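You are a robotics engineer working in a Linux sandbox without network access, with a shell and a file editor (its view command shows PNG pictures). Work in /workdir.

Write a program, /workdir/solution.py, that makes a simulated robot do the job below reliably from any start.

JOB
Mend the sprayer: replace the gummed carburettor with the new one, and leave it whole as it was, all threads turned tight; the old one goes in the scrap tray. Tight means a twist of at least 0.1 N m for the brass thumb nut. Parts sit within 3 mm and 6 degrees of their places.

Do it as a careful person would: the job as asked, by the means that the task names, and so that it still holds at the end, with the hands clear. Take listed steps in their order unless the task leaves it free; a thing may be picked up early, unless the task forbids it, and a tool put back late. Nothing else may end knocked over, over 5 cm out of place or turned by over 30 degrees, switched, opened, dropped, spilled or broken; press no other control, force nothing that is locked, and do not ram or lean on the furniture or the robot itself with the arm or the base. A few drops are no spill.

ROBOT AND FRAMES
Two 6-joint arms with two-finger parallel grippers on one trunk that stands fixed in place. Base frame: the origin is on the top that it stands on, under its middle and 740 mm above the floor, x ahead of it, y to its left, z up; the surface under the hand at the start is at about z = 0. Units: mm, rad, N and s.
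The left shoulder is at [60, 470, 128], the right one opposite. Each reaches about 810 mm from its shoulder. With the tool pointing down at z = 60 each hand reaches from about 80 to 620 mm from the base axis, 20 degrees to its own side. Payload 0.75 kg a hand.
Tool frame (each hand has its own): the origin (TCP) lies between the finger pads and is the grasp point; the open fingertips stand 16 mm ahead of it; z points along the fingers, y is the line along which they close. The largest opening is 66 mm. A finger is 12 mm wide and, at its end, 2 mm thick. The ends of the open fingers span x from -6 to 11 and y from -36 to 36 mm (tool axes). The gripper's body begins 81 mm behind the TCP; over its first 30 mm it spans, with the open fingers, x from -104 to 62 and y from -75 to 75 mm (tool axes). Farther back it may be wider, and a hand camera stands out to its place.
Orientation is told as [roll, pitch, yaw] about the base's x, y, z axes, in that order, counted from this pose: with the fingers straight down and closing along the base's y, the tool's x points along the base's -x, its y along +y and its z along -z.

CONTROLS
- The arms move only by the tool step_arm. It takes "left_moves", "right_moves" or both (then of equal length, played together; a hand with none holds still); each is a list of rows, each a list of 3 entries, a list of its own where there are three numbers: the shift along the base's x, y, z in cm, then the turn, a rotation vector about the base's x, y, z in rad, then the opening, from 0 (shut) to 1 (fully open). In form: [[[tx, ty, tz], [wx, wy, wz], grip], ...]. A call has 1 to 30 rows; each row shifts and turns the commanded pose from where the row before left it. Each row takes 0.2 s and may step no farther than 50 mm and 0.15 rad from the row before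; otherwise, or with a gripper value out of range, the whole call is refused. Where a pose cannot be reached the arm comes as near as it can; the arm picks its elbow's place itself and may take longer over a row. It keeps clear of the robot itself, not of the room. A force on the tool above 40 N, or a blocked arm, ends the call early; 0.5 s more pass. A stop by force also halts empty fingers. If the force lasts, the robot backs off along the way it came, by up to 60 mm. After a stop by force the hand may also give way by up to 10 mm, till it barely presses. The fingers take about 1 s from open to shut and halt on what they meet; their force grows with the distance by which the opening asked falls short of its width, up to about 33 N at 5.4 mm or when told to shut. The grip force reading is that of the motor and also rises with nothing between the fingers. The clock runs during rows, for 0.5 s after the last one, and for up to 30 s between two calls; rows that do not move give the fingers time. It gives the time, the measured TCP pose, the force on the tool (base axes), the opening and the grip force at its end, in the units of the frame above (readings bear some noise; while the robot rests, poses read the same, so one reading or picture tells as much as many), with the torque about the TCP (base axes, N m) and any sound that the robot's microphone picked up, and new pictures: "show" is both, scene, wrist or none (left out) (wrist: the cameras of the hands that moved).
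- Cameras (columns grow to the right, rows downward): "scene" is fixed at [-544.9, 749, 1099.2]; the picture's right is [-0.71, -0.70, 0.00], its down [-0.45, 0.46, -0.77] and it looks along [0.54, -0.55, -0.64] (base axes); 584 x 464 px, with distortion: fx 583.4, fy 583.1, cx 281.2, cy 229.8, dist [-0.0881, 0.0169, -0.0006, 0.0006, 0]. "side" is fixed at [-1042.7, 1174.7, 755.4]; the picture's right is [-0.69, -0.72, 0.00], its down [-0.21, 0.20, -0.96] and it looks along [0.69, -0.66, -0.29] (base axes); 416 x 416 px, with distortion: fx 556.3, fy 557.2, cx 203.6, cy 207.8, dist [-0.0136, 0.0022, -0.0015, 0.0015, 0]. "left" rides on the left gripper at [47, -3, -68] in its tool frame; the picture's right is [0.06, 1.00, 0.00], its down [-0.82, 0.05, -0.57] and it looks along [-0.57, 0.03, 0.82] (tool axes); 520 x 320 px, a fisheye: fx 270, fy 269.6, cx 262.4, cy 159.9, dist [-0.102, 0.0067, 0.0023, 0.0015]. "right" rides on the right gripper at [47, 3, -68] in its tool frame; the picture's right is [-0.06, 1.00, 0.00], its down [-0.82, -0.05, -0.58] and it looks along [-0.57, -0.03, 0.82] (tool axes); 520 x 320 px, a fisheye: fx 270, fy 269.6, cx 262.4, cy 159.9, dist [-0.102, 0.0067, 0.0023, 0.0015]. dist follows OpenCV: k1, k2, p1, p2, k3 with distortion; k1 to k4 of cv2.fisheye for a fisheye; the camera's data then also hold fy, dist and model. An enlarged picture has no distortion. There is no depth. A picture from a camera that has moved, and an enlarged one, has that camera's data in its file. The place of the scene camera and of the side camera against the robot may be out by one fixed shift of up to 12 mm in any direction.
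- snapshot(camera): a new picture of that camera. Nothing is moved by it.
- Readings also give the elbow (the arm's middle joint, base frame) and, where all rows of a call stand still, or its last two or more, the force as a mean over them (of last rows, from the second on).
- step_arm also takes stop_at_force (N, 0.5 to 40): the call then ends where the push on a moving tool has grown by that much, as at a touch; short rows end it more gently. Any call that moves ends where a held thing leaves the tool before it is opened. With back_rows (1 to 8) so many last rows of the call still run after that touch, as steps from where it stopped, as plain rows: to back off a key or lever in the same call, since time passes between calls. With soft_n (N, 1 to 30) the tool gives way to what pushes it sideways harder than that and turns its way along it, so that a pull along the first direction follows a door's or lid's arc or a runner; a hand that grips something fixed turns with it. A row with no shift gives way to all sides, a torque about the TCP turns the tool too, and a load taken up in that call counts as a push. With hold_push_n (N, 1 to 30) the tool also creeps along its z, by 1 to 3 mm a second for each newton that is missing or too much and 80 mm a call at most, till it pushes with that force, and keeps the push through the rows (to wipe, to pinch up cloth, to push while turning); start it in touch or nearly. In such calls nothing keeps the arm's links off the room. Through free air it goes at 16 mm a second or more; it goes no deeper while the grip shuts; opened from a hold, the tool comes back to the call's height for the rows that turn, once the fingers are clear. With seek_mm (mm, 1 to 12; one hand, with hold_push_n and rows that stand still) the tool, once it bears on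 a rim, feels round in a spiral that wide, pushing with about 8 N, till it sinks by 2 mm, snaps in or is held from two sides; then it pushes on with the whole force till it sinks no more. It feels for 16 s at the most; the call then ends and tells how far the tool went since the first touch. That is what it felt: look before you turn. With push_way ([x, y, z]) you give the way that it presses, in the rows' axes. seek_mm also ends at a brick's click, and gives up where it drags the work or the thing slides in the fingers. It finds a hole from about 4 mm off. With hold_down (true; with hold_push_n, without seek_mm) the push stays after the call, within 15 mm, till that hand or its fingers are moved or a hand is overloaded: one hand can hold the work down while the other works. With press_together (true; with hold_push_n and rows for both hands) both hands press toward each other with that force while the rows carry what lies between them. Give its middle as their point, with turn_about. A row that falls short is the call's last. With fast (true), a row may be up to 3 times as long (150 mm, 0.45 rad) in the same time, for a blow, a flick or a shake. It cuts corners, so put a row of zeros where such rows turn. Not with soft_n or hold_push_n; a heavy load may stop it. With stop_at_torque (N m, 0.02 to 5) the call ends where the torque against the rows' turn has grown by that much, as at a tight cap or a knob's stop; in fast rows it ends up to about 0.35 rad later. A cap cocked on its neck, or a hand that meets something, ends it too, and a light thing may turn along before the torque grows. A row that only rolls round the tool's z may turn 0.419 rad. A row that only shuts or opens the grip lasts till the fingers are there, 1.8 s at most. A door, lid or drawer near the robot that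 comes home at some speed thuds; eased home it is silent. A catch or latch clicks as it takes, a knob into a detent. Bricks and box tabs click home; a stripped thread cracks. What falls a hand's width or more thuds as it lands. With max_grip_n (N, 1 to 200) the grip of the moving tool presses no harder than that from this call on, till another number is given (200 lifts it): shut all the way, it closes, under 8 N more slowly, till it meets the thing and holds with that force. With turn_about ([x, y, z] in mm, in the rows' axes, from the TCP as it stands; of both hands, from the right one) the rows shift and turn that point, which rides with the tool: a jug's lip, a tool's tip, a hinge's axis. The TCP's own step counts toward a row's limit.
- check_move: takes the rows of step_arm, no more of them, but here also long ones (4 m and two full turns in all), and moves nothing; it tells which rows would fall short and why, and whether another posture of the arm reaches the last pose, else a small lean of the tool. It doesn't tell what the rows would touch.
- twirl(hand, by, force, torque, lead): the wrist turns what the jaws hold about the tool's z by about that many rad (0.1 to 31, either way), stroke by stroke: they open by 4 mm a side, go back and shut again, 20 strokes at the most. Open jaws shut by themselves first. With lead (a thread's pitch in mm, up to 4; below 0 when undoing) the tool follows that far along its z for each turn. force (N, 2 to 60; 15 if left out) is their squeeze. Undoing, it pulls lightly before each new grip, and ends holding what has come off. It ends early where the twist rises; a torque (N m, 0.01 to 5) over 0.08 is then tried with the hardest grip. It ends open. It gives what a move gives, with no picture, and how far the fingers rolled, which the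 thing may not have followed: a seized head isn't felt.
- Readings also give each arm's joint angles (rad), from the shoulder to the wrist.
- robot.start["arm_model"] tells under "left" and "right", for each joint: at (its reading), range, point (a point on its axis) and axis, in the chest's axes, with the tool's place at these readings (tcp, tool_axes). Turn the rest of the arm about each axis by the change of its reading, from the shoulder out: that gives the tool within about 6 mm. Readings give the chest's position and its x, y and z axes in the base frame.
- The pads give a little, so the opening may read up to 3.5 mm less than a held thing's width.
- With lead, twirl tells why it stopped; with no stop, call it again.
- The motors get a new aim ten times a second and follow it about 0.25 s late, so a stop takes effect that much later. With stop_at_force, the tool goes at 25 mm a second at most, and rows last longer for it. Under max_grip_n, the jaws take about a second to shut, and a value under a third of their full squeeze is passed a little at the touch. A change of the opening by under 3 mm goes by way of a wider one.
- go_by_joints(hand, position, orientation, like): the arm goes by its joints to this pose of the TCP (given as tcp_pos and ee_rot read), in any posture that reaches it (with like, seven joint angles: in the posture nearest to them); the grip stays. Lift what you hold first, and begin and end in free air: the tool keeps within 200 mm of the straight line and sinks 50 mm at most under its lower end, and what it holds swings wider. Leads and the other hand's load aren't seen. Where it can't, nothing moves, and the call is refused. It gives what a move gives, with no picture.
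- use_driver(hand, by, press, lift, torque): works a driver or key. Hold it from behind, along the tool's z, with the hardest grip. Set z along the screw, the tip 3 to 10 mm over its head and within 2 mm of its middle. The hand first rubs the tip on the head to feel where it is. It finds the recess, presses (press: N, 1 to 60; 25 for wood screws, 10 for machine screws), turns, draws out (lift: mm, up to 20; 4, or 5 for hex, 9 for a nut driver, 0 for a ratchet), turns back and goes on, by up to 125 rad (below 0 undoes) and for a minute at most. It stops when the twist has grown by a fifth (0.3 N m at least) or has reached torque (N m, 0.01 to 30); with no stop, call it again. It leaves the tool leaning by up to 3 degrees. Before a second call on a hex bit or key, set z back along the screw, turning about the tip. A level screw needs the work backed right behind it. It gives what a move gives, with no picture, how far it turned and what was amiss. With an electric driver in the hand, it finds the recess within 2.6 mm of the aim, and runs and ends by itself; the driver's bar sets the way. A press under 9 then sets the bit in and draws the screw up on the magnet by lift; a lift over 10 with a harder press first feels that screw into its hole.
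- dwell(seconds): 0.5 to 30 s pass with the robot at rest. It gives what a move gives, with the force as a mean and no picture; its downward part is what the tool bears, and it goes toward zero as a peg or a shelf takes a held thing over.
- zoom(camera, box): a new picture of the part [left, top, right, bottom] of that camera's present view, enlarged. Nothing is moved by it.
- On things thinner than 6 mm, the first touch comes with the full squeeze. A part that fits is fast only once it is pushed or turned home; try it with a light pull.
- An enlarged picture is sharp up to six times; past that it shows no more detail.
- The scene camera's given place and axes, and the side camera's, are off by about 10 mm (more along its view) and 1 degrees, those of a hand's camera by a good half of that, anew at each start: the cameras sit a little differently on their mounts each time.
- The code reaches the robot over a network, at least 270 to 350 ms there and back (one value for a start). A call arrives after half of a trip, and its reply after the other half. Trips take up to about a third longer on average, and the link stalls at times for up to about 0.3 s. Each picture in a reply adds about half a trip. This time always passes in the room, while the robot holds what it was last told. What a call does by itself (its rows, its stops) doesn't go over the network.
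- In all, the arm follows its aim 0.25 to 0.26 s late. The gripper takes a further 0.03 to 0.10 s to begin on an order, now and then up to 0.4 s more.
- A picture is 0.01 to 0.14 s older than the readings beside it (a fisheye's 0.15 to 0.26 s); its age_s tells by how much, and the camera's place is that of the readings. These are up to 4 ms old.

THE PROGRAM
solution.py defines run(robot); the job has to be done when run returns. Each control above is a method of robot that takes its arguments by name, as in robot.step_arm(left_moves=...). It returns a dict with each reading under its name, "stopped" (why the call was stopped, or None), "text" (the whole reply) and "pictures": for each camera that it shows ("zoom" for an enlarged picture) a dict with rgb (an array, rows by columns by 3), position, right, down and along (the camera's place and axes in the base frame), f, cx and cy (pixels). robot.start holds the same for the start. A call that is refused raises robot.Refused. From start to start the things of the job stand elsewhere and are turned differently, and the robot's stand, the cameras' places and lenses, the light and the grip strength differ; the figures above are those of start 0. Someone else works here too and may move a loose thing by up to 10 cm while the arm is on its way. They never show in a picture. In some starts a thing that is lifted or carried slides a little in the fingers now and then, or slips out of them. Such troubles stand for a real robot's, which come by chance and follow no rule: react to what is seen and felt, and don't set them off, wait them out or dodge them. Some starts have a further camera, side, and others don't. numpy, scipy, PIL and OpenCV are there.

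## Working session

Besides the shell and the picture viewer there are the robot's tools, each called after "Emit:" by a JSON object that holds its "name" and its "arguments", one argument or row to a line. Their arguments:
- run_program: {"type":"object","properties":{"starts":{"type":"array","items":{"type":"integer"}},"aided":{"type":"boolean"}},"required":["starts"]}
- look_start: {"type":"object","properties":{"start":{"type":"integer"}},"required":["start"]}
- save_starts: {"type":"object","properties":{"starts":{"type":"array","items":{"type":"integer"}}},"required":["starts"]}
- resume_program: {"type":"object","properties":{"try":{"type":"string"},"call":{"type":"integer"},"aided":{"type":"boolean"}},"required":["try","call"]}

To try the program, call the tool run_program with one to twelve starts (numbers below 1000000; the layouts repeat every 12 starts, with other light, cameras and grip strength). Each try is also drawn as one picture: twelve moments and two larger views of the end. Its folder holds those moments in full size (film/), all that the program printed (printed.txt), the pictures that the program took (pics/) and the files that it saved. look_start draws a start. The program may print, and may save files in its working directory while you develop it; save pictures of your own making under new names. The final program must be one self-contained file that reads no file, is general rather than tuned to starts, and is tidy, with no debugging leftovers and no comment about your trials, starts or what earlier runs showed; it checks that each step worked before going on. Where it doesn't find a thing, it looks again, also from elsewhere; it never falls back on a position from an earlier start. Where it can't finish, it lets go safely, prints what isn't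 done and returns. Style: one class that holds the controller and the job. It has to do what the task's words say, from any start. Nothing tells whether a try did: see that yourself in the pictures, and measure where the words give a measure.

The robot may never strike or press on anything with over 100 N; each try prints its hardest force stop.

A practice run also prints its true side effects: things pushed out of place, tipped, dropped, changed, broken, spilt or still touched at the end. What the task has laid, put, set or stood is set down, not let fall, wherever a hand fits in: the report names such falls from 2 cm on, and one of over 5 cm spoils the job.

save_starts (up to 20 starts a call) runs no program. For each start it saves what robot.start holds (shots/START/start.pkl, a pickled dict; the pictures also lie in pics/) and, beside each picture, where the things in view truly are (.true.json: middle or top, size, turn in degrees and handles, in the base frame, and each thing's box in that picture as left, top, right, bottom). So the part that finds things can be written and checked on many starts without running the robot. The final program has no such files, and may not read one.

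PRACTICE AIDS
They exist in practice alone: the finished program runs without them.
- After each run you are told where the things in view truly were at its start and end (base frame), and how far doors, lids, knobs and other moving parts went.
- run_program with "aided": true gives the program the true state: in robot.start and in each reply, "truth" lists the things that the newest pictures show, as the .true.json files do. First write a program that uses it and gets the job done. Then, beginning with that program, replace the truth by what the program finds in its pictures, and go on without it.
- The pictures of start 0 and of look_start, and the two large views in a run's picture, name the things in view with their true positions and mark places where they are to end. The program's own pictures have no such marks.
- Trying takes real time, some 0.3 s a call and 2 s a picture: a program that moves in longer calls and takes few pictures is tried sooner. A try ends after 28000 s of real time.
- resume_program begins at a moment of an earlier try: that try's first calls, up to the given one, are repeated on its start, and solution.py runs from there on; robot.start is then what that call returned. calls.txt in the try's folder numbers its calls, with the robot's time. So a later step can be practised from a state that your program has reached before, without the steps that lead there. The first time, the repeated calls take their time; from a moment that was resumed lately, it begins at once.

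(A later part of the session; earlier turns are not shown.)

```bash
cd /workdir && f=runs/046_start395/trace.txt; n=$(grep -n "fit 70 " $f | head -1 | cut -d: -f1); tail -n +$n $f | grep "fit \|form\|RECOVER\|DROP\|==" | grep -v "False\|size_up 0.[1-4]" | cut -c1-110 | head -90; python - <<'E'
import cv2,glob,numpy as np
fs=[glob.glob('/workdir/runs/046_start395/fits/%03d_*'%n)[0] for n in (23,24,25,34)]
ims=[cv2.resize(cv2.imread(f),(780,480)) for f in fs]
cv2.imwrite('/tmp/m.png',np.vstack([np.hstack(ims[:2]),np.hstack(ims[2:])]))
E
```

```text
RECOVER [('gummed carburettor', 'engine'), ('new carburettor', 'loose'), ('filter housing', 'engine'), ('filte
    fit 75 size_up 0.50 doubt 3.0 [-3.8  0.7 -1.4] [ 3.5 -7.1  0.2]
    fit 83 size_up 0.52 doubt 3.2 [-3.5  2.3 -0.9] [ 1.8 -8.  -0.6]
    fit 84 size_up 0.55 doubt 4.2 [-3.4  1.9 -0.9] [  1.5 -10.2   0.1]
RECOVER [('gummed carburettor', 'engine'), ('new carburettor', 'loose'), ('filter housing', 'engine'), ('filte
    fit 106 size_up 0.84 doubt 21.6 [-16.5  -6.6  -0.8] [2.3 3.4 7.9]
      form filter cover True [1] [ 173.2 -276.8   -0.8  -32.1] tilt 4
    fit 107 measure 0.84 doubt 0.0 [-0.  -0.2 -0.1] [-0.2  0.   0. ]
    fit 108 size_up 0.95 doubt 0.2 [ 1.1 -0.2  0.9] [ 1.2 -0.2 -1.1]
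      form filter cover True [1] [ 173.9 -277.7   -0.1  -33.2] tilt 5
    fit 109 measure 0.95 doubt 0.0 [0.  0.4 0.3] [ 0.4 -0.  -0. ]
    fit 110 measure 0.91 doubt 0.0 [ 0.  -0.2  0.2] [-0.   0.2  0. ]
    fit 111 check_hold 0.98 doubt 8.1 [ 1.  0. -5.] [ 0.7  6.5 -0.4]
    fit 112 check_hold 1.00 doubt 0.3 [-0.8 -0.2  0.5] [-0.3 -0.4 -0.2]
    fit 113 size_up 0.94 doubt 1.3 [-0.3 -0.3 -2.7] [ 0.7 -2.4 -3.6]
      form filter cover True [2] [ 416.2 -306.4   -2.7   86.4] tilt 3
    fit 114 measure 0.95 doubt 0.0 [ 0.1  0.  -0.3] [ 0.2 -0.3  0.1]
    fit 115 size_up 0.95 doubt 1.0 [-1.1 -0.1 -2. ] [ 0.9 -2.8 -3.3]
      form filter cover True [2] [ 416.2 -307.4   -2.    86.7] tilt 3
    fit 116 measure 0.95 doubt 0.0 [ 0.1  0.  -0.2] [ 0.1 -0.2  0. ]
    fit 117 measure 0.92 doubt 0.1 [-0.8 -0.4  0.7] [ 0.1  1.3 -0.1]
    fit 118 check_hold 1.00 doubt 0.3 [0.1 0.6 0.1] [ 0.5 -0.4 -0.1]
    fit 119 check_hold 1.00 doubt 1.5 [ 0.2  0.8 -0.3] [0.4 0.2 0.3]
    fit 120 size_up 0.86 doubt 0.1 [-0.1 -0.  -0.5] [0.9 0.7 0.2]
      form filter cover True [1] [ 176.9 -279.7   -0.5    0. ] tilt 1
    fit 121 measure 0.87 doubt 0.0 [ 0.   0.3 -0.1] [ 0.3 -0.   0. ]
    fit 122 measure 0.92 doubt 2.4 [-3.6  3.7  0.1] [ 2.9  2.6 -0.4]
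    fit 123 check_hold 1.00 doubt 2.7 [ 0.8 -0.2 -2.6] [-0.5  3.7 -0. ]
    fit 124 check_hold 1.00 doubt 0.2 [-0.1 -0.2  0.3] [-0.2 -0.2 -0.2]
    fit 125 size_up 0.96 doubt 0.8 [-0.4 -0.3 -1.9] [ 0.3 -0.6 -4.2]
      form filter cover True [0] [ 417.5 -312.    -1.9   85.8] tilt 1
    fit 126 measure 0.97 doubt 0.0 [ 0.1 -0.1 -0.2] [-0.2 -0.1 -0.1]
    fit 127 measure 0.95 doubt 0.1 [-0.8 -0.3  0.8] [-0.2  0.6  0.1]
    fit 128 check_hold 1.00 doubt 0.2 [-0.1  0.1 -0.1] [ 0.3 -0.2 -0.3]
    fit 129 check_hold 0.99 doubt 0.1 [0.  0.2 0. ] [ 0.3 -0.   0. ]
== take off the filter housing calls 663 t=1228 real 1109
    fit 130 inspect 0.87 doubt 5.1 [ 0.1 -0.1  0.8] [-0.1  0.2  0. ]
    fit 131 check_hold 0.98 doubt 1.0 [-0.7 -0.1  1.6] [-0.6  0.3  0.1]
DROP 5/19 {'housing': ([164.0, -369.0, 6.0], 66.0, 0), 'foam': ([152.0, -225.0, 11.0], 104.0, 180)}
RECOVER [('gummed carburettor', 'engine'), ('new carburettor', 'loose'), ('filter housing', 'right'), ('filter
    fit 132 size_up 1.00 doubt 0.7 [ 0.1 -1.2  1.7] [ 0.  -0.5  3.9]
      form filter foam True [0] [ 152.6 -224.8    1.7  -76.1] tilt 1
    fit 133 measure 1.00 doubt 0.0 [-0.1 -0.   0.3] [-0.1 -0.1  0. ]
    fit 134 measure 1.00 doubt 0.1 [-0.4  0.1 -0.9] [-0.1  1.3 -0.1]
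    fit 135 check_hold 1.00 doubt 0.1 [ 0.1  0.  -0.8] [ 0.1 -0.3  0.1]
    fit 136 check_hold 1.00 doubt 0.0 [ 0.1  0.1 -0. ] [ 0.  -0.3  0. ]
    fit 137 measure 0.89 doubt 0.0 [-0.  -0.4  0. ] [ 0. -0. -0.]
    fit 138 measure 1.00 doubt 0.1 [-0.1  0.2  0.3] [ 0.  -0.   0.1]
    fit 139 check_hold 1.00 doubt 0.1 [-0.1  0.1 -0.4] [ 0.  -0.2 -0.2]
    fit 140 check_hold 1.00 doubt 0.1 [ 0.3  0.1 -0.3] [ 0.  -0.2  0.1]
    fit 142 size_up 0.76 doubt 3.1 [-2.2  0.6 -4. ] [ 3.9  1.8 -4.3]
      form filter housing True [0] [ 165.7 -369.2    3.9   65.5] tilt 8
    fit 143 measure 0.76 doubt 0.0 [-0.   0.1 -0.4] [0.5 0.1 0. ]
    fit 144 measure 0.80 doubt 2.4 [ 0.1  1.5 -2.8] [ 6.8 -1.  -0.1]
    fit 145 check_hold 0.38 doubt 5.3 [5.7 0.  1.3] [ 0.  -3.3  0.1]
    fit 146 check_hold 0.35 doubt 7.9 [ 7.3  0.1 -0.3] [ 0.  -3.6 -0.4]
    fit 147 measure 0.98 doubt 0.4 [-1.5 -0.6 -0.4] [-0.   0.1 -0.1]
    fit 148 measure 0.91 doubt 0.7 [ 0.9  0.3 -0.5] [-0.1 -0.   0.1]
    fit 149 check_hold 0.94 doubt 0.2 [ 0.2 -0.  -1. ] [-0.   0.3 -0.1]
    fit 150 check_hold 0.97 doubt 0.0 [-0.   0.  -0.1] [-0.1 -0.  -0.1]
== put the gummed carburettor in the scrap tray calls 808 t=1494 real 1310
    fit 151 inspect 0.76 doubt 1.5 [-0.6 -0.1  0.4] [ 0.1 -0.1 -0.1]
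    fit 152 check_hold 1.00 doubt 0.7 [ 0.2 -0.7  1. ] [-0.4  0.  -0. ]
    fit 153 check_hold 1.00 doubt 0.5 [0.2 0.1 0.1] [-0. -0. -0.]
== fit the new carburettor calls 832 t=1539 real 1343
    fit 154 measure 0.87 doubt 0.2 [-0.6  0.4  0.1] [-0.   0.   2.9]
    fit 155 measure 0.90 doubt 0.2 [-0.3  0.6  0.3] [-0.  0. -0.]
    fit 156 check_hold 0.94 doubt 0.1 [ 0.1  0.  -0.1] [-0.2 -0.2  0.3]
    fit 157 check_hold 0.87 doubt 0.1 [-0.1  0.1  0.3] [0.1 0.2 0.1]
    fit 158 check_hold 0.83 doubt 0.4 [ 0.1 -0.1  0.3] [-0.5 -0.4 -0.1]
    fit 159 inspect 0.82 doubt 2.7 [ 0.1 -0.6  0.5] [-0.4 -0.2  0. ]
== refit the filter housing calls 858 t=1596 real 1384
    fit 160 measure 0.98 doubt 7.2 [-2.4  0.4  2.7] [ 0.1 -0.4  0.3]
    fit 161 measure 0.92 doubt 1.0 [-0.8  0.1  0.8] [0.1 0.  0.1]
    fit 162 check_hold 0.99 doubt 0.1 [-0.4  0.   0.2] [ 0.1  0.2 -0.1]
    fit 163 check_hold 0.98 doubt 0.0 [-0.1  0.   0.1] [0.1 0.1 0.1]
    fit 164 check_hold 0.96 doubt 0.0 [-0.   0.   0.1] [ 0.1 -0.5 -0. ]
    fit 165 inspect 0.92 doubt 1.0 [0.2 0.  0.3] [ 0.  -0.1  0.4]
== refit the filter foam calls 889 t=1656 real 1435
    fit 166 measure 0.98 doubt 0.3 [ 1.6 -0.3  0.2] [-0.  -0.   2.1]
    fit 167 measure 0.97 doubt 0.7 [-0.1  0.2  0.6] [ 0.  -0.1 -0.1]
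    fit 168 check_hold 1.00 doubt 0.2 [ 0.6  0.  -0.5] [ 0.1 -1.   0.1]
    fit 169 check_hold 1.00 doubt 0.0 [-0.1 -0.   0.2] [0.1 0.4 0. ]
    fit 170 check_hold 0.92 doubt 0.4 [ 0.4 -0.1  0.2] [-0.  -1.7 -0. ]
    fit 171 inspect 0.91 doubt 27.0 [-0.   0.4  0.4] [-0.  -0.1  0.2]
== refit the filter cover calls 913 t=1704 real 1477
    fit 172 measure 0.97 doubt 1.2 [ 1.1 -0.8 -0.7] [-0.   0.1  1. ]
    fit 173 measure 0.88 doubt 2.3 [ 0.5 -0.2 -1. ] [ 0.  -0.1  0.1]
    fit 174 check_hold 0.99 doubt 0.4 [-0.5  0.  -1.5] [-0.1 -0.   0. ]
    fit 175 check_hold 0.98 doubt 0.1 [-0.  -0.1  0.2] [-0.1 -0.1 -0.1]
```

View /tmp/m.png

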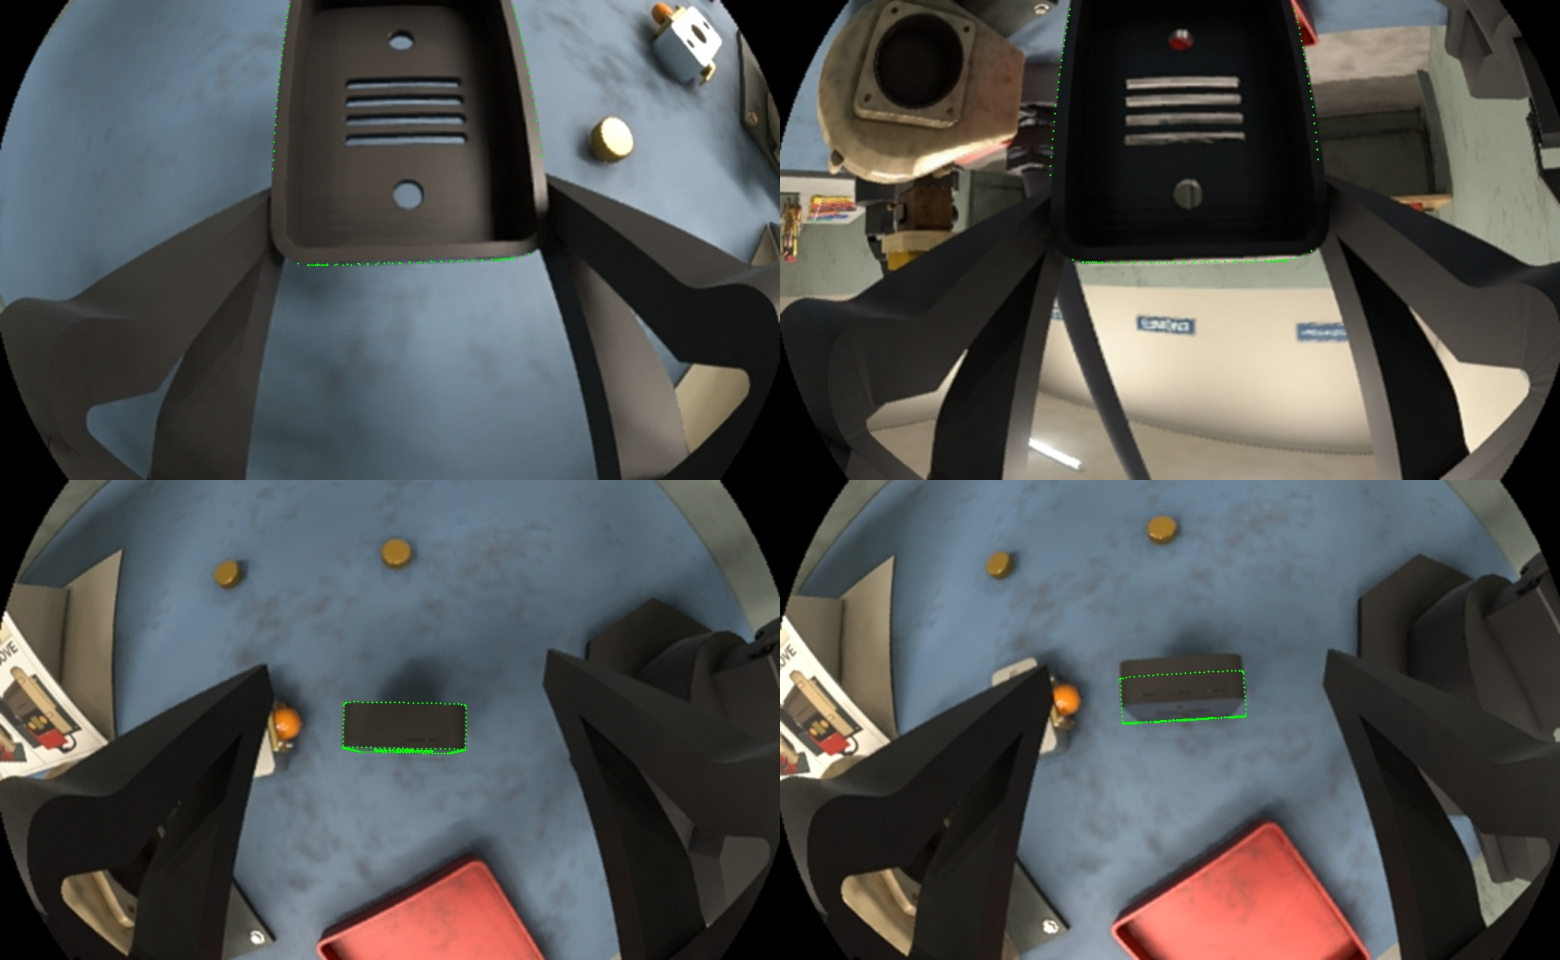

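```bash
cd /workdir && f=runs/046_start393/trace.txt; n=$(grep -n DROP $f | head -1 | cut -d: -f1); tail -n +$n $f | grep -v "look_around\|TRUTH" | cut -c1-140 | head -60; tail -8 $f | cut -c1-140
```

```text
DROP 11/22 {'cover': ([108.0, 155.0, 15.0], -7.0, 171)}
      held [ 2.   0.4 21.1] [   1.    -0.  -179.8]
RECOVER [('gummed carburettor', 'engine'), ('new carburettor', 'loose'), ('filter housing', 'engine'), ('filter foam', 'housing'), ('filter 
125 t=290 l play n=1 [ 76.2 264.6 125.8] [ -1.   -1.2 150.2] F [ 0.1 -0.3  3.2] Mz 0.0 o 66.0 g 0.1 
126 t=291 l play n=1 [ 75.7 268.1 134.1] [ -1.8  -1.8 150.1] F [ 0.2 -0.8 -5.5] Mz 0.02 o 66.0 g 0.1 
127 t=292 r play n=1 [ 295.6 -404.   327.3] [-0.1 -0.3  2. ] F [-0.2  0.6  0.4] Mz 0.03 o 66.0 g 0.0 
129 t=295 l play n=8 [103.7 159.2 314. ] [  0.6   0.1 129.3] F [-2.1  7.5 -6.7] Mz 0.01 o 66.0 g 0.1 
131 t=297 l play n=3 [103.1 158.8 315.7] [   0.2   -0.6 -171.7] F [-0.4  0.9 -0.9] Mz 0.03 o 66.0 g 0.0 
133 t=299 l play n=3 [103.6 159.3 315.9] [  -0.4   -0.6 -112.1] F [-0.2 -1.1  0.9] Mz 0.05 o 66.0 g 0.1 
135 t=301 l play n=3 [103.8 159.3 316. ] [ -0.6   0.  -52.3] F [ 0.  -0.9 -0.6] Mz 0.01 o 66.0 g 0.1 
137 t=303 l play n=3 [103.1 159.4 316.1] [-0.3  0.5  7. ] F [-0.6  3.9 -3.5] Mz -0.01 o 66.0 g 0.1 
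139 t=304 l play n=3 [103.3 159.6 316.3] [ 0.3  0.4 66.9] F [ 0.6 -4.9  4.2] Mz -0.06 o 66.0 g 0.2 
    search 6 part 0.71 [107.7 155.6   0.    0. ] 0.3s next 0.46
RECOVER [('gummed carburettor', 'engine'), ('new carburettor', 'loose'), ('filter housing', 'engine'), ('filter foam', 'housing'), ('filter 
141 t=307 l play n=1 [103.3 159.6 316.2] [ 0.3  0.4 67. ] F [ 0.3 -4.   2.8] Mz -0.03 o 66.0 g 0.2 
142 t=308 r play n=1 [ 295.6 -404.   327.3] [-0.1 -0.3  2. ] F [ 0.4 -0.3 -0.4] Mz 0.01 o 66.0 g 0.1 
144 t=309 l play n=1 [105.8 157.9 315.3] [-0.  -0.  67.2] F [-0.7  8.7 -6.2] Mz -0.01 o 66.0 g 0.0 
146 t=311 l play n=3 [107.2 156.9 315.2] [-0.1 -0.1  8.4] F [-0.4  6.9 -5.3] Mz 0.04 o 66.0 g 0.0 
148 t=313 l play n=3 [107.2 156.1 315.3] [ -0.3  -0.2 -51.4] F [-1.1  4.4 -4.4] Mz 0.05 o 66.0 g 0.0 
150 t=315 l play n=3 [107.6 156.2 315.4] [   0.1   -0.4 -110.8] F [-1.1  8.2 -7.5] Mz -0.01 o 66.0 g 0.0 
152 t=317 l play n=3 [108.  156.4 317. ] [   0.2   -0.2 -170.5] F [-1.3  8.2 -7. ] Mz -0.01 o 66.0 g 0.0 
154 t=319 l play n=3 [108.4 155.9 317.1] [  0.1   0.3 130.3] F [ 0.4 -0.5  1.4] Mz 0.04 o 66.0 g 0.1 
    search 6 part 0.69 [107.7 155.6   0.    0. ] 0.3s next 0.45
RECOVER [('gummed carburettor', 'engine'), ('new carburettor', 'loose'), ('filter housing', 'engine'), ('filter foam', 'housing'), ('filter 
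156 t=321 l play n=1 [108.2 155.9 317.1] [  0.1   0.3 130.1] F [-0.2  0.8 -0.6] Mz 0.05 o 66.0 g 0.1 
157 t=322 r play n=1 [ 295.6 -404.   327.3] [-0.1 -0.3  2. ] F [0.4 0.  0.3] Mz -0.01 o 66.0 g 0.0 
159 t=323 l play n=1 [ 90.9 154.3 313.5] [ -0.   -0.3 126.4] F [ 0.7 -8.6  5.3] Mz 0.02 o 66.0 g 0.0 
161 t=325 l play n=3 [ 89.9 154.7 313. ] [  -0.4   -0.2 -174.4] F [ 1.   1.8 -3.3] Mz 0.0 o 66.0 g 0.1 
163 t=327 l play n=3 [ 89.2 153.4 312.8] [  -0.2   -0.  -114.8] F [-0.2 -2.8  1.2] Mz 0.02 o 66.0 g 0.0 
165 t=329 l play n=3 [ 89. 154. 313.] [ -0.    0.3 -55.8] F [-0.1 -2.4 -0.3] Mz -0.02 o 66.0 g 0.1 
167 t=331 l play n=3 [ 89.  154.  313.1] [0.2 0.1 3.9] F [-0.7 -2.2  1.8] Mz -0.01 o 66.0 g 0.0 
169 t=333 l play n=3 [ 89.4 153.9 313.2] [ 0.  -0.2 63.6] F [-0.2 -5.6  4.9] Mz 0.03 o 66.0 g 0.1 
    search 6 part 0.69 [107.7 155.6   0.    0. ] 0.3s next 0.44
171 t=340 l play n=29 [146.8 176.4 125. ] [  -1.4  -16.2 -159.2] F [-4.5  6.4 -2.6] Mz 0.07 o 66.0 g 0.1 
    search 1 part 0.62 [102.7 155.6   0.  170. ] 0.1s next 0.45
    fit 18 size_up 0.33 doubt 11.7 [  1.7 -12.8  -1. ] [5.  1.8 1.9]
      form filter cover False [0] [102.7 180.6   0.   10. ] tilt 0
    fit 19 size_up 0.35 doubt 7.5 [-8.2 -5.   2.8] [-2.2 -2.9 -3.3]
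      form filter cover False [0] [125.2 168.1   0.   20. ] tilt 0
173 t=345 l play n=9 [133.1 160.8 308.7] [  0.1  -1.6 134.2] F [ 0.5  1.2 -6.2] Mz 0.02 o 66.0 g 0.0 
175 t=347 l play n=3 [133.2 161.1 311. ] [  -1.2   -0.9 -167.1] F [ 1.  -6.8  2.9] Mz 0.01 o 66.0 g 0.1 
177 t=349 l play n=3 [132.9 160.2 311.3] [  -1.2    0.3 -107.5] F [ 2.1 -6.2  2.4] Mz 0.0 o 66.0 g 0.0 
179 t=351 l play n=3 [132.4 160.4 311.3] [ -0.2   1.1 -48.2] F [ 1.5 -5.8  1.4] Mz -0.02 o 66.0 g 0.1 
181 t=353 l play n=3 [132.4 160.9 311.5] [ 0.9  0.6 11.6] F [ 1.6 -3.6 -0.3] Mz -0.02 o 66.0 g 0.1 
183 t=355 l play n=3 [132.5 160.9 311.6] [ 0.8 -0.5 70.9] F [ 2.4 -8.7  5.3] Mz 0.0 o 66.0 g 0.1 
    search 6 part 0.67 [107.7 158.1   0.    0. ] 0.2s next 0.44
185 t=359 l play n=10 [136.7 185.4 125.8] [ 0.3 32.4  1. ] F [0.2 0.4 1.3] Mz 0.07 o 66.0 g 0.1 
    search 1 part 0.61 [105.2 158.1   0.  170. ] 0.1s next 0.41
    fit 20 size_up 0.30 doubt 4.9 [-0.7 -6.4  0.8] [ 6.9 -4.4 -3.2]
      form filter cover False [0] [ 95.2 180.6   0.   20. ] tilt 0
    fit 21 size_up 0.22 doubt 4.8 [ 1.8 -5.6  0.3] [ 8.6 -3.2 -1.3]
      form filter cover False [0] [120.2 178.1   0.  -40. ] tilt 0
187 t=365 l play n=17 [110.7 165.3 310.8] [ 0.4 -0.3 67.9] F [-0.6  8.1 -8.4] Mz -0.03 o 66.0 g 0.0 
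189 t=367 l play n=3 [110.9 164.1 310.9] [ 0.4 -0.3  9.1] F [-0.6  7.6 -5.9] Mz 0.03 o 66.0 g 0.1 
191 t=369 l play n=3 [110.  163.7 310.9] [  0.3   0.3 -50.8] F [-1.5  2.5 -1.9] Mz 0.01 o 66.0 g 0.1 
193 t=371 l play n=3 [109.8 164.  311. ] [  -0.3    0.4 -110.4] F [-1.4  4.4 -4.2] Mz 0.01 o 66.0 g 0.1 
195 t=373 l play n=3 [109.7 164.2 310.9] [  -0.7   -0.1 -169.9] F [-1.6  3.3 -1.6] Mz -0.01 o 66.0 g 0.1 
197 t=375 l play n=3 [110.3 164.1 310.9] [ -0.4  -0.6 130.4] F [-1.8  7.7 -7.3] Mz -0.02 o 66.0 g 0.0 
    search 6 part 0.67 [107.7 158.1   0.    0. ] 0.3s next 0.44
199 t=377 l play n=5 [149.5  46.2 313.4] [ -0.1   0.2 132.6] F [ -2.1  12.9 -10.1] Mz -0.07 o 66.0 g 0.2 
RECOVER [('gummed carburettor', 'engine'), ('new carburettor', 'loose'), ('filter housing', 'engine'), ('filter foam', 'housing'), ('filter 
223 t=421 l play n=1 [150.7  42.6 312.7] [-0.2 -0.2 70.6] F [ 0.4 -0.4  0.9] Mz -0.04 o 66.0 g 0.0 
224 t=422 r play n=1 [ 295.6 -404.   327.3] [-0.1 -0.3  2. ] F [-0.1 -0.5  0.9] Mz 0.0 o 66.0 g 0.0 
  TRUTH carburettor [277.0, 192.0, 15.0] tilt 0; housing [155.0, 40.0, 178.0] tilt 0; foam [155.0, 40.0, 187.0] tilt 0; cover [108.0, 155.0,
226 t=426 l play n=15 [299.6 410.2 325.9] [-0.3  2.   0.5] F [-2.1  0.  -5.5] Mz -0.04 o 66.0 g 0.1 
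== clear the right hand calls 226 t=426 real 436
227 t=427 r play n=1 [ 298.8 -410.7  325.7] [-0.1 -0.   0.1] F [-3.3  0.8 -0.1] Mz -0.05 o 66.0 g 0.1 
END real 436
```

```bash
cd /workdir; ls; wc -l prog.py; ls dev; ls runs | tail -5; cat solution.py
```

```text
__pycache__
dev
mont.py
pics
prog.py
runs
shots
show.sh
sm.sh
solution.py
start0
tr.sh
1729 prog.py
__pycache__
awk.py
basic.py
cmd19.pkl
core.py
dbg.py
dbg2.py
devlog.py
drop0.py
drop1.py
drop2.py
drop3.py
drop4.py
drop5.py
drop6.py
drop7.py
drop8.py
e10.py
e9.py
edlib.py
ev.py
exp1.py
fingers.pkl
fl.py
kin.py
prog_v1.py
prog_v10.py
prog_v2.py
prog_v3.py
prog_v4.py
prog_v5.py
prog_v6.py
prog_v7.py
prog_v8.py
prog_v9.py
replay.py
rp.py
sc.py
t1.py
t11.py
t12.py
t13.py
t14.py
t15.py
t16.py
t17.py
t18.py
t19.py
t2.py
t20.py
t21.py
t22.py
t23.py
t24.py
t25.py
t26.py
t27.py
t28.py
t29.py
t3.py
t4.py
t40.py
t41.py
t42.py
t43.py
t5.py
t6.py
t7.py
t8.py
t9.py
vis.py
wrapper.py
045_start394
045_start395
046_start388
046_start393
046_start395
import sys
sys.path.insert(0,'/workdir/dev')
import dbg2,drop8
def run(robot):dbg2.main(robot,cls=drop8.D8)
```

```bash
cd /workdir; sed -n 1,520p prog.py
```

```text
"""Mends the sprayer: swaps its gummed carburettor for the new one and puts filter and nuts back."""
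from itertools import product
from types import SimpleNamespace

import cv2
import numpy as np
from scipy.spatial.transform import Rotation

# ---------------------------------------------------------------- poses

UP = np.array([0, 0, 1.0])


def pose(p=(0, 0, 0), R=None):
    T = np.eye(4)
    T[:3, 3] = p
    if R is not None:
        T[:3, :3] = R
    return T


def rx(a):
    c, s = np.cos(a), np.sin(a)
    return np.array([[1, 0, 0], [0, c, -s], [0, s, c]])


def ry(a):
    c, s = np.cos(a), np.sin(a)
    return np.array([[c, 0, s], [0, 1, 0], [-s, 0, c]])


def rz(a):
    c, s = np.cos(a), np.sin(a)
    return np.array([[c, -s, 0], [s, c, 0], [0, 0, 1]])


def level(x, y, z, yaw=0.0):
    return pose((x, y, z), rz(yaw))


def yaw_of(T):
    return np.arctan2(T[1, 0], T[0, 0])


def inv(T):
    return pose(-T[:3, :3].T @ T[:3, 3], T[:3, :3].T)


def carry(T, P):
    return np.asarray(P, float) @ T[:3, :3].T + T[:3, 3]


def rotvec(R):
    return Rotation.from_matrix(R).as_rotvec()


def twist(x):
    return pose(x[:3], cv2.Rodrigues(np.array(x[3:], float))[0])


def untwist(T):
    return np.r_[T[:3, 3], rotvec(T[:3, :3])]


def raised(T, dz, up=UP):
    return pose(dz * up) @ T


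def unit(v):
    return v / (np.linalg.norm(v, axis=-1, keepdims=True) + 1e-12)


def wrap(a):
    return (a + np.pi) % (2 * np.pi) - np.pi


def apart(A, B):
    return np.linalg.norm(A[:2, 3] - B[:2, 3])


def steps(d, w=(0, 0, 0), pace=25.0):
    """A shift d and a turn w, cut into rows of at most pace."""
    d, w = np.asarray(d, float), np.asarray(w, float)
    n = int(max(np.ceil(np.linalg.norm(d) / pace), np.ceil(np.linalg.norm(w) / 0.145), 1))
    return [(d / n, w / n)] * n


def between(A, B):
    return B[:3, 3] - A[:3, 3], rotvec(B[:3, :3] @ A[:3, :3].T)


# ---------------------------------------------------------------- arm

DOWN = np.diag([-1.0, 1.0, -1.0])
SIDE = {"left": -1, "right": 1}
OTHER = {"left": "right", "right": "left"}
UPPER, CRANK, FORE, HAND = np.hypot(300, 60), np.arctan2(60, 300), 300.0, 199.8
JAWS, TIPS, FOOT = 66.0, 16.0, 568.0
LEAST = np.array([-3.0, -1.75, CRANK + 0.33, -2.0, 0.3, -2.95])
MOST = np.array([3.0, 1.2, 3.0, 2.0, 2.14, 2.95])
SLACK = np.array([0, 0, 0.13, 0, 0.04, 0])
# Per arm: joint offsets, sag, and the shift and turn of the hand's camera.
ARM_SPREAD = np.r_[[0.025, 0.02, 0.02, 0.04, 0.03, 0.04], [0.008, 0.012, 0.008], [0.4, 0.3, 0.7], [0.005] * 3]


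def shoulder(hand):
    return np.array([60.0, -470.0 * SIDE[hand], 128.0])


def forward(hand, q):
    g = SIDE[hand]
    waist = rz(g * q[0])
    elbow = shoulder(hand) + waist @ ry(q[1] + CRANK)[:, 2] * UPPER
    R = waist @ ry(q[1] + q[2])
    wrist = elbow + R[:, 2] * FORE
    R = R @ rz(g * q[3]) @ ry(q[4]) @ rz(g * q[5])
    return pose(wrist + R[:, 2] * HAND, R)


def joints(hand, T):
    g = SIDE[hand]
    d = T[:3, 3] - T[:3, 2] * HAND - shoulder(hand)
    span = min(np.linalg.norm(d), UPPER + FORE - 1e-3)
    waist = np.arctan2(d[1], d[0])
    upper = np.arctan2(np.hypot(d[0], d[1]), d[2])
    upper -= np.arccos((UPPER**2 + span**2 - FORE**2) / (2 * UPPER * span))
    bend = np.pi - np.arccos((UPPER**2 + FORE**2 - span**2) / (2 * UPPER * FORE))
    M = (rz(waist) @ ry(upper + bend)).T @ T[:3, :3]
    return np.array([g * waist, upper - CRANK, bend + CRANK, g * np.arctan2(M[1, 2], M[0, 2]),
                     np.arccos(np.clip(M[2, 2], -1, 1)), g * np.arctan2(M[2, 1], -M[2, 0])])


def downward(x, y, z, yaw=0.0):
    return pose((x, y, z), rz(yaw) @ DOWN)


def heading(T):
    return np.arctan2(-T[1, 0], -T[0, 0])


def overhang(q):
    """How far from the robot's middle the upper arm stands out sideways when it leans back."""
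    return 470 + (17 - 300 * np.sin(q[1])) * np.sin(q[0]) + 42 * abs(np.cos(q[0]))


def joint_error(q, k):
    """How far the joints truly stand from their readings: offsets k[:6], sag k[6:9]."""
    tool = np.sin(q[1] + q[2] + q[4])
    fore = np.sin(q[1] + q[2]) + 0.25 * tool
    upper = fore + 1.5 * np.sin(q[1] + CRANK)
    return k[:6] + np.array([0, k[6] * upper, k[7] * fore, 0, k[8] * tool, 0])


# ---------------------------------------------------------------- cameras

def make_view(picture):
    axes = np.array([picture["right"], picture["down"], picture["along"]]).T
    rgb = np.ascontiguousarray(picture["rgb"])
    soft = cv2.GaussianBlur(np.sqrt(rgb.astype(np.float32) + 8) * 16, (0, 0), 0.8)
    r, g, b = np.moveaxis(np.log(cv2.GaussianBlur(rgb.astype(np.float32), (0, 0), 0.8) + 10), 2, 0)
    return SimpleNamespace(
        tone=np.dstack([r - g, b - g, (r + g + b) / 3]),
        rgb=rgb, gx=cv2.Sobel(soft, cv2.CV_32F, 1, 0) / 8, gy=cv2.Sobel(soft, cv2.CV_32F, 0, 1) / 8,
        f=np.array([picture["f"], picture.get("fy", picture["f"])]),
        c=np.array([picture["cx"], picture["cy"]]), dist=picture.get("dist"),
        fisheye=picture.get("model") == "fisheye", blind=np.zeros(rgb.shape[:2], bool),
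        pose=pose(picture["position"], Rotation.from_matrix(axes).as_matrix()))


def project(view, P):
    k = view.dist
    if view.fisheye:
        r = np.hypot(P[..., 0], P[..., 1]) + 1e-9
        t = np.arctan2(r, P[..., 2])
        u = t * t
        xy = P[..., :2] * (t * (1 + u * (k[0] + u * (k[1] + u * (k[2] + u * k[3])))) / r)[..., None]
    else:
        xy = P[..., :2] / np.maximum(P[..., 2:], 1e-3)
        if k is not None:
            u = np.minimum((xy * xy).sum(-1, keepdims=True), 1.5)
            xy = xy * (1 + u * (k[0] + u * k[1]))
    return xy * view.f + view.c


def sight_line(view, uv):
    want = (np.asarray(uv, float) - view.c) / view.f
    xy = want.copy()
    for _ in range(12):
        if view.fisheye:
            t = np.linalg.norm(xy, axis=-1, keepdims=True) + 1e-9
            ray = np.concatenate([xy * np.sin(t) / t, np.cos(t)], -1)
        else:
            ray = unit(np.concatenate([xy, np.ones_like(xy[..., :1])], -1))
        xy += want - (project(view, ray) - view.c) / view.f
    return ray


def sample(image, uv, how=cv2.INTER_LINEAR):
    m = uv.reshape(-1, uv.shape[-2], 2).astype(np.float32)
    out = np.concatenate([cv2.remap(image, m[i:i + 30000], None, how) for i in range(0, len(m), 30000)])
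    return out.reshape(uv.shape[:-1] + image.shape[2:])


# ---------------------------------------------------------------- shapes and their outlines

def rounded(a, b, r, at=(0, 0)):
    t = (np.linspace(0, np.pi / 2, 6) + np.arange(4)[:, None] * np.pi / 2)
    corners = np.array([[1, 1], [-1, 1], [-1, -1], [1, -1]]) * [a / 2 - r, b / 2 - r]
    return (corners[:, None] + r * np.stack([np.cos(t), np.sin(t)], -1)).reshape(-1, 2) + at


def circle(r, at=(0, 0)):
    t = np.arange(24) * np.pi / 12
    return r * np.c_[np.cos(t), np.sin(t)] + at


def trace(polygon, z, step):
    """Points (first three columns) and directions (last three) along a level polygon."""
    e = np.roll(polygon, -1, 0) - polygon
    ends = np.r_[0, np.cumsum(np.linalg.norm(e, axis=1))]
    n = max(int(ends[-1] / step), 14)
    t = (np.arange(n) + 0.5) * ends[-1] / n
    i = np.searchsorted(ends, t) - 1
    return np.c_[polygon[i] + unit(e[i]) * (t - ends[i])[:, None], np.full(n, z), unit(e[i]), np.zeros(n)]


def prism(polygon, z0, z1, edges="top bottom side", marks=(), step=2.0, play=0.0):
    """An upright convex solid; edges names the ones that show, marks are openings in its top.

    A shape is a list of solids. Its first one may have play: it can lie that far aside against the others.
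    """
    e = unit(np.roll(polygon, -1, 0) - polygon)
    n = np.c_[e[:, 1], -e[:, 0]]
    lines = [np.zeros((0, 6))] + [trace(m, z1, step) for m in marks]
    lines += [trace(polygon, z, step) for z, name in ((z1, "top"), (z0, "bottom")) if name in edges]
    heights = np.arange(z0 + step / 2, z1, step) if "side" in edges else []
    return SimpleNamespace(
        lines=np.concatenate(lines), play=play,
        corners=np.reshape([[*corner, z, 0, 0, 1] for corner in polygon for z in heights], (len(n), -1, 6)),
        normals=np.r_[np.c_[n, np.zeros(len(n))], [[0, 0, 1], [0, 0, -1]]],
        offsets=np.r_[(n * polygon).sum(1), z1, -z0])


def moved(shape, T):
    def shifted(lines):
        return np.concatenate([carry(T, lines[..., :3]), lines[..., 3:] @ T[:3, :3].T], -1)

    return [SimpleNamespace(lines=shifted(s.lines), play=s.play, corners=shifted(s.corners),
                            normals=s.normals @ T[:3, :3].T, offsets=s.offsets - s.normals @ inv(T)[:3, 3])
            for s in shape]


def hidden(solid, eye, P):
    """Which of the points P the solid hides from the eye."""
    rate = (P - eye) @ solid.normals.T
    t = (solid.offsets - 0.05 - solid.normals @ eye) / np.where(rate == 0, 1e-9, rate)
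    enter, leave = np.where(rate < 0, t, 0).max(1), np.where(rate >= 0, t, 9).min(1)
    return (enter < leave) & (enter < 1 - 0.3 / np.linalg.norm(P - eye, axis=1))


def outline(view, T, shape):
    """The points and directions of the edges of shape that show when it stands at T in the camera's frame."""
    eye = inv(T)[:3, 3]
    solids = [s for s in shape if s.normals is not None]
    lines = [s.lines for s in shape]
    for s in solids:
        facing = s.normals[:-2] @ eye > s.offsets[:-2]
        lines.append(s.corners[facing != np.roll(facing, 1)].reshape(-1, 6))
    lines = np.concatenate(lines)
    uv = project(view, carry(T, lines[:, :3]))
    keep = ((uv > 3) & (uv < np.array(view.blind.shape[::-1]) - 4)).all(1)
    lines, uv = lines[keep], uv[keep].astype(int)
    lines = lines[~view.blind[uv[:, 1], uv[:, 0]]]
    for s in solids:
        lines = lines[~hidden(s, eye, lines[:, :3])]
    return lines[:, :3], lines[:, 3:]


def edge_pixels(view, T, P, D):
    uv = project(view, carry(T, P))
    t = unit(project(view, carry(T, P + 0.2 * D)) - uv)
    return uv, np.stack([t[..., 1], -t[..., 0]], -1)


def edge_strength(view, uv, n, how=cv2.INTER_CUBIC):
    gx, gy = sample(view.gx, uv, how), sample(view.gy, uv, how)
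    across = np.linalg.norm(gx * n[..., :1] + gy * n[..., 1:], axis=-1)
    along = np.linalg.norm(gx * n[..., 1:] - gy * n[..., :1], axis=-1)
    return np.maximum(across - 0.5 * along, 0)


def slide(view, T, shape, reach, turns=(0,), scales=(1,)):
    """Poses near T, best first, at which the outline lies on edges after a shift of up to reach pixels."""
    P, D = outline(view, T, shape)
    if len(P) < 12:
        return [T]
    pick = np.linspace(0, len(P) - 1, min(len(P), 90)).astype(int)
    P, D = P[pick], D[pick]
    s = np.arange(-reach, reach + 1, 2.0)
    shifts = np.stack(np.meshgrid(s, s), -1).reshape(-1, 2)
    found = []
    for turn in turns:
        for scale in scales:
            middle = carry(T, P.mean(0))
            T1 = pose(middle * (scale - 1)) @ T @ level(0, 0, 0, turn)
            uv, n = edge_pixels(view, T1, P, D)
            score = np.tanh(edge_strength(view, uv + shifts[:, None], n, cv2.INTER_LINEAR) / 6).mean(1)
            middle = carry(T1, P.mean(0))
            there = sight_line(view, project(view, middle) + shifts[score.argmax()]) * np.linalg.norm(middle)
            found.append((score.max(), pose(there - middle) @ T1))
    return [T1 for _, T1 in sorted(found, key=lambda f: -f[0])]


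def fit(view, T, shape, prior, spread, ranges=(6, 4, 3, 2, 2)):
    """Draws the outline of shape onto the picture's edges; spread is the covariance of the prior pose."""
    stiffness = np.linalg.inv(spread)
    for reach in ranges:
        P, D = outline(view, T, shape)
        if len(P) < 12:
            return SimpleNamespace(T=T, score=0.0, information=np.zeros((6, 6)), doubt=0.0)
        uv, n = edge_pixels(view, T, P, D)
        s = np.arange(-reach - 1.5, reach + 1.51, 0.5)
        profile = edge_strength(view, uv[:, None] + s[:, None] * n[:, None], n[:, None])
        a, b, c = profile[:, :-2], profile[:, 1:-1], profile[:, 2:]
        place = s[1:-1] + np.clip(0.25 * (a - c) / np.minimum(a - 2 * b + c, -1e-6), -0.5, 0.5)
        merit = np.where((b >= a) & (b > c), np.tanh(np.maximum(b - 1, 0) / 6), 0)
        rows = np.arange(len(P))
        for step in range(5):
            across = [((project(view, carry(T @ twist(e), P)) - uv) * n).sum(1)
                      for e in np.r_[np.zeros((1, 6)), np.eye(6) * 1e-4]]
            J = (np.array(across[1:]) - across[0]).T / 1e-4
            gap = across[0][:, None] - place
            weight = merit / (1 + (gap / max(reach * 0.5 * 0.85**step, 0.7))**2)**1.5
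            best = weight.argmax(1)
            gap, weight = gap[rows, best], weight[rows, best] * 0.25
            information = J.T @ (J * weight[:, None])
            off = untwist(inv(prior) @ T)
            T = T @ twist(-np.linalg.solve(information + stiffness, J.T @ (weight * gap) + stiffness @ off))
    close = abs(gap) < np.maximum(0.6 * view.f[0] / np.linalg.norm(carry(T, P), axis=1), 1)
    good = close & (merit[rows, best] > 0.15)
    return SimpleNamespace(T=T, score=good.mean(), information=information, doubt=off @ stiffness @ off)


def worth(found):
    return found.score - 0.004 * found.doubt


def best_fit(view, starts, shape, prior, spread):
    best = max((fit(view, T, shape, prior, spread) for T in starts), key=worth)
    if shape[0].play:
        fits = []
        for d in ground((0, 0), shape[0].play, shape[0].play / 2).reshape(-1, 2):
            fits.append(fit(view, best.T, moved(shape[:1], level(*d, 0)) + shape[1:], prior, spread, (4, 2, 2)))
            fits[-1].doubt += 4 * d @ d
        best = max(fits, key=worth)
    return best


def settle(view, T, shape, reach, play):
    """The fit of shape from a rough guess T in the base frame."""
    T = inv(view.pose) @ T
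    return fit(view, slide(view, T, shape, reach)[0], shape, T, sigmas(*play))


def sigmas(*s):
    return np.diag(np.square(s))


# Straight edges of one finger that the hand's camera sees, from the middle of its gripping face.
FINGER_EDGES = np.array([[[7.6, 0.0, 16.0], [-0.4, 0.0, 16.0]], [[-1.4, 0.04, 14.01], [-25.06, 6.45, -52.76]],
                         [[9.13, 2.25, 14.64], [18.61, 23.8, -33.7]], [[10.8, 5.96, -43.42], [19.44, 7.16, -52.66]],
                         [[16.21, 7.47, -55.8], [2.0, 7.06, -55.91]]])
FINGER_RIM = np.array([[-25.4, 6.5, -53], [-1.4, 0, 14], [-1.4, 0, 16], [9.1, 0, 16], [9.1, 2.3, 16],
                       [18.6, 24, -33.7], [34, 30, -45], [34, 45, -60], [4, 45, -60]])


def finger_shape(opening):
    t = np.linspace(0.03, 0.97, 20)[:, None, None]
    P = (FINGER_EDGES[:, 0] * (1 - t) + FINGER_EDGES[:, 1] * t).reshape(-1, 3) + [0, opening / 2, 0]
    lines = np.c_[P, np.tile(unit(FINGER_EDGES[:, 1] - FINGER_EDGES[:, 0]), (20, 1))]
    return [SimpleNamespace(lines=np.r_[lines, lines * [1, -1, 1, 1, -1, 1]], normals=None)]


def finger_mask(view, eye, opening):
    mask = np.zeros(view.blind.shape, np.uint8)
    rim = np.linspace(FINGER_RIM, np.roll(FINGER_RIM, -1, 0), 12, axis=1).reshape(-1, 3) + [0, opening / 2, 0]
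    for g in (1, -1):
        cv2.fillPoly(mask, [np.int32(project(view, carry(inv(eye), rim * [1, g, 1])).round())], 1)
    return cv2.dilate(mask, np.ones((7, 7))) > 0


# ---------------------------------------------------------------- finding things by their colours

def ramp(x, low, high):
    return np.clip((x - low) / (high - low), 0, 1) * 2 - 1


def colours(view, bench):
    """How well each pixel matches each colour, from -1 to 1; bench is the tint of the bench in this camera.

    "other" is all but the bench, and "part" all but the bench and the tray.
    """
    red, blue, light = np.moveaxis(view.tone, 2, 0)
    glare = ramp(view.rgb[..., 0].astype(np.float32), 215, 245)
    other = np.maximum(ramp(np.linalg.norm(view.tone[..., :2] - bench, axis=2), 0.13, 0.27), glare)
    plain = light[(other < 0) & ~view.blind]
    light = light - np.median(plain if len(plain) > 500 else light)
    window = np.ones((21, 21))
    paper = cv2.morphologyEx(np.minimum(ramp(light, 0.05, 0.35), other), cv2.MORPH_CLOSE, window)
    ink = cv2.dilate(cv2.morphologyEx(light, cv2.MORPH_BLACKHAT, window[:9, :9]), np.ones((41, 41)))
    tray = ramp(red + np.minimum(blue, 0), 0.25, 0.55)
    return {"other": other, "red": tray, "part": np.minimum(other, -tray), "dark": ramp(-light, 0.1, 0.5),
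            "brass": np.maximum(np.minimum(ramp(-blue, 0.25, 0.55), ramp(red + blue, 0.4, 0.1)), glare),
            "orange": np.minimum(ramp(red, 0.1, 0.35), ramp(-blue, 0.15, 0.45)),
            "print": np.minimum(paper, ramp(ink, 0.15, 0.35))}


def ground(centre, radius, cell):
    s = np.arange(-int(radius / cell), int(radius / cell) + 1) * cell
    return np.stack(np.meshgrid(s, s), -1) + centre


def lookup(view, xy, z):
    """The pixels of the points xy at the height z, and whether the view shows them."""
    P = carry(inv(view.pose), np.concatenate([xy, np.full(xy.shape[:-1] + (1,), z)], -1))
    uv = project(view, P)
    return uv, (sample(np.float32(~view.blind), uv) > 0.99) & (P[..., 2] > 0.45 * np.linalg.norm(P, axis=-1))


def plan(views, colour, xy, z):
    """One colour at the points xy of the level z, as the views show it; 0 where none does."""
    total, count = 0, 0
    for view in views:
        uv, seen = lookup(view, xy, z)
        total, count = total + seen * sample(view.colours[colour], uv), count + seen
    return np.float32(total / np.maximum(count, 1))


def search(views, pattern, centre, radius, cell, turns, floor=0.0):
    """The four best level poses of a pattern on a floor within radius of centre, each with its score (1 at best).

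    A pattern's layers are: colour, height, polygon, width of a rim that lacks the colour, weight.
    """
    size = max(np.linalg.norm(polygon, axis=1).max() + rim for _, _, polygon, rim, _ in pattern)
    xy = ground(centre, radius + size, cell)
    half = int(size / cell) + 1
    plans = [plan(views, colour, xy, floor + z) for colour, z, *_ in pattern]
    best, turned = np.full(xy.shape[:2], -9.0), np.zeros(xy.shape[:2])
    for turn in turns:
        score = 0
        for layer, (_, _, polygon, rim, weight) in zip(plans, pattern):
            mask = np.zeros((2 * half + 1,) * 2, np.uint8)
            corners = polygon @ rz(turn)[:2, :2].T / cell + half
            cv2.fillPoly(mask, [np.int32(corners * 16)], 1, shift=4)
            kernel = mask / mask.sum()
            if rim:
                around = (cv2.distanceTransform(1 - mask, cv2.DIST_L2, 5) <= rim / cell) & (mask == 0)
                kernel = (kernel - around / around.sum()) / 2
            score = score + weight * cv2.filter2D(layer, -1, kernel)
        best, turned = np.maximum(best, score), np.where(score > best, turn, turned)
    best[np.linalg.norm(xy - centre, axis=2) > radius] = -9
    found = []
    for _ in range(4):
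        i = np.unravel_index(best.argmax(), best.shape)
        found.append((level(*xy[i], floor, turned[i]), best[i] / sum(abs(layer[4]) for layer in pattern)))
        best[np.linalg.norm(xy - xy[i], axis=2) < max(0.4 * size, 20)] = -9
    return found


def patch(x0, x1, y0, y1):
    return np.array([[x0, y0], [x1, y0], [x1, y1], [x0, y1]], float)


def angles(n, span=2 * np.pi):
    return np.arange(n) * span / n


# ---------------------------------------------------------------- room to move

def box(x0, x1, y0, y1, z0, z1, margin=0.0, frame=np.eye(4)):
    low, high = np.array([x0, y0, z0], float), np.array([x1, y1, z1], float)
    return SimpleNamespace(T=frame @ pose((low + high) / 2), half=(high - low) / 2, margin=margin)


def placed(T, boxes):
    return [SimpleNamespace(T=T @ b.T, half=b.half, margin=b.margin) for b in boxes]


def skin(b, n=3):
    s = np.linspace(-1, 1, n)
    return carry(b.T, np.stack(np.meshgrid(s, s, s), -1).reshape(-1, 3) * (b.half + b.margin))


def distance(boxes, P):
    """How far each of the points P lies from the nearest box."""
    T = np.array([b.T for b in boxes])
    d = abs((P - T[:, None, :3, 3]) @ T[:, :3, :3]) - np.array([b.half for b in boxes])[:, None]
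    d = np.linalg.norm(np.maximum(d, 0), axis=2) + np.minimum(d.max(2), 0)
    return (d - np.array([b.margin for b in boxes])[:, None]).min(0)


def covered(view, boxes):
    """The pixels that the boxes cover."""
    mask = np.zeros(view.blind.shape, np.uint8)
    for b in boxes:
        P = carry(inv(view.pose), skin(b, 7))
        P = P[P[:, 2] > 0.3 * np.linalg.norm(P, axis=1)]
        if len(P):
            cv2.fillConvexPoly(mask, cv2.convexHull(np.int32(project(view, P))), 1)
    return mask > 0


# Balls (x, y, z, radius) that fill a finger, from its gripping face, and the rest of the hand.
FINGER = np.array([[3.5, 1, 12, 5], [3, 3, 0, 8], [2, 6, -15, 12], [0, 10, -35, 18], [0, 8, -60, 24]])
PALM = np.array([[0, y, -88, 28] for y in (-52, -26, 0, 26, 52)]
                + [[51, 0, -83, 16], [-82, 0, -121, 33], [0, 0, -130, 36], [0, 0, -175, 36]])


def arm_balls(hand, T, opening, q):
    finger = FINGER + [0, opening / 2, 0, 0]
```

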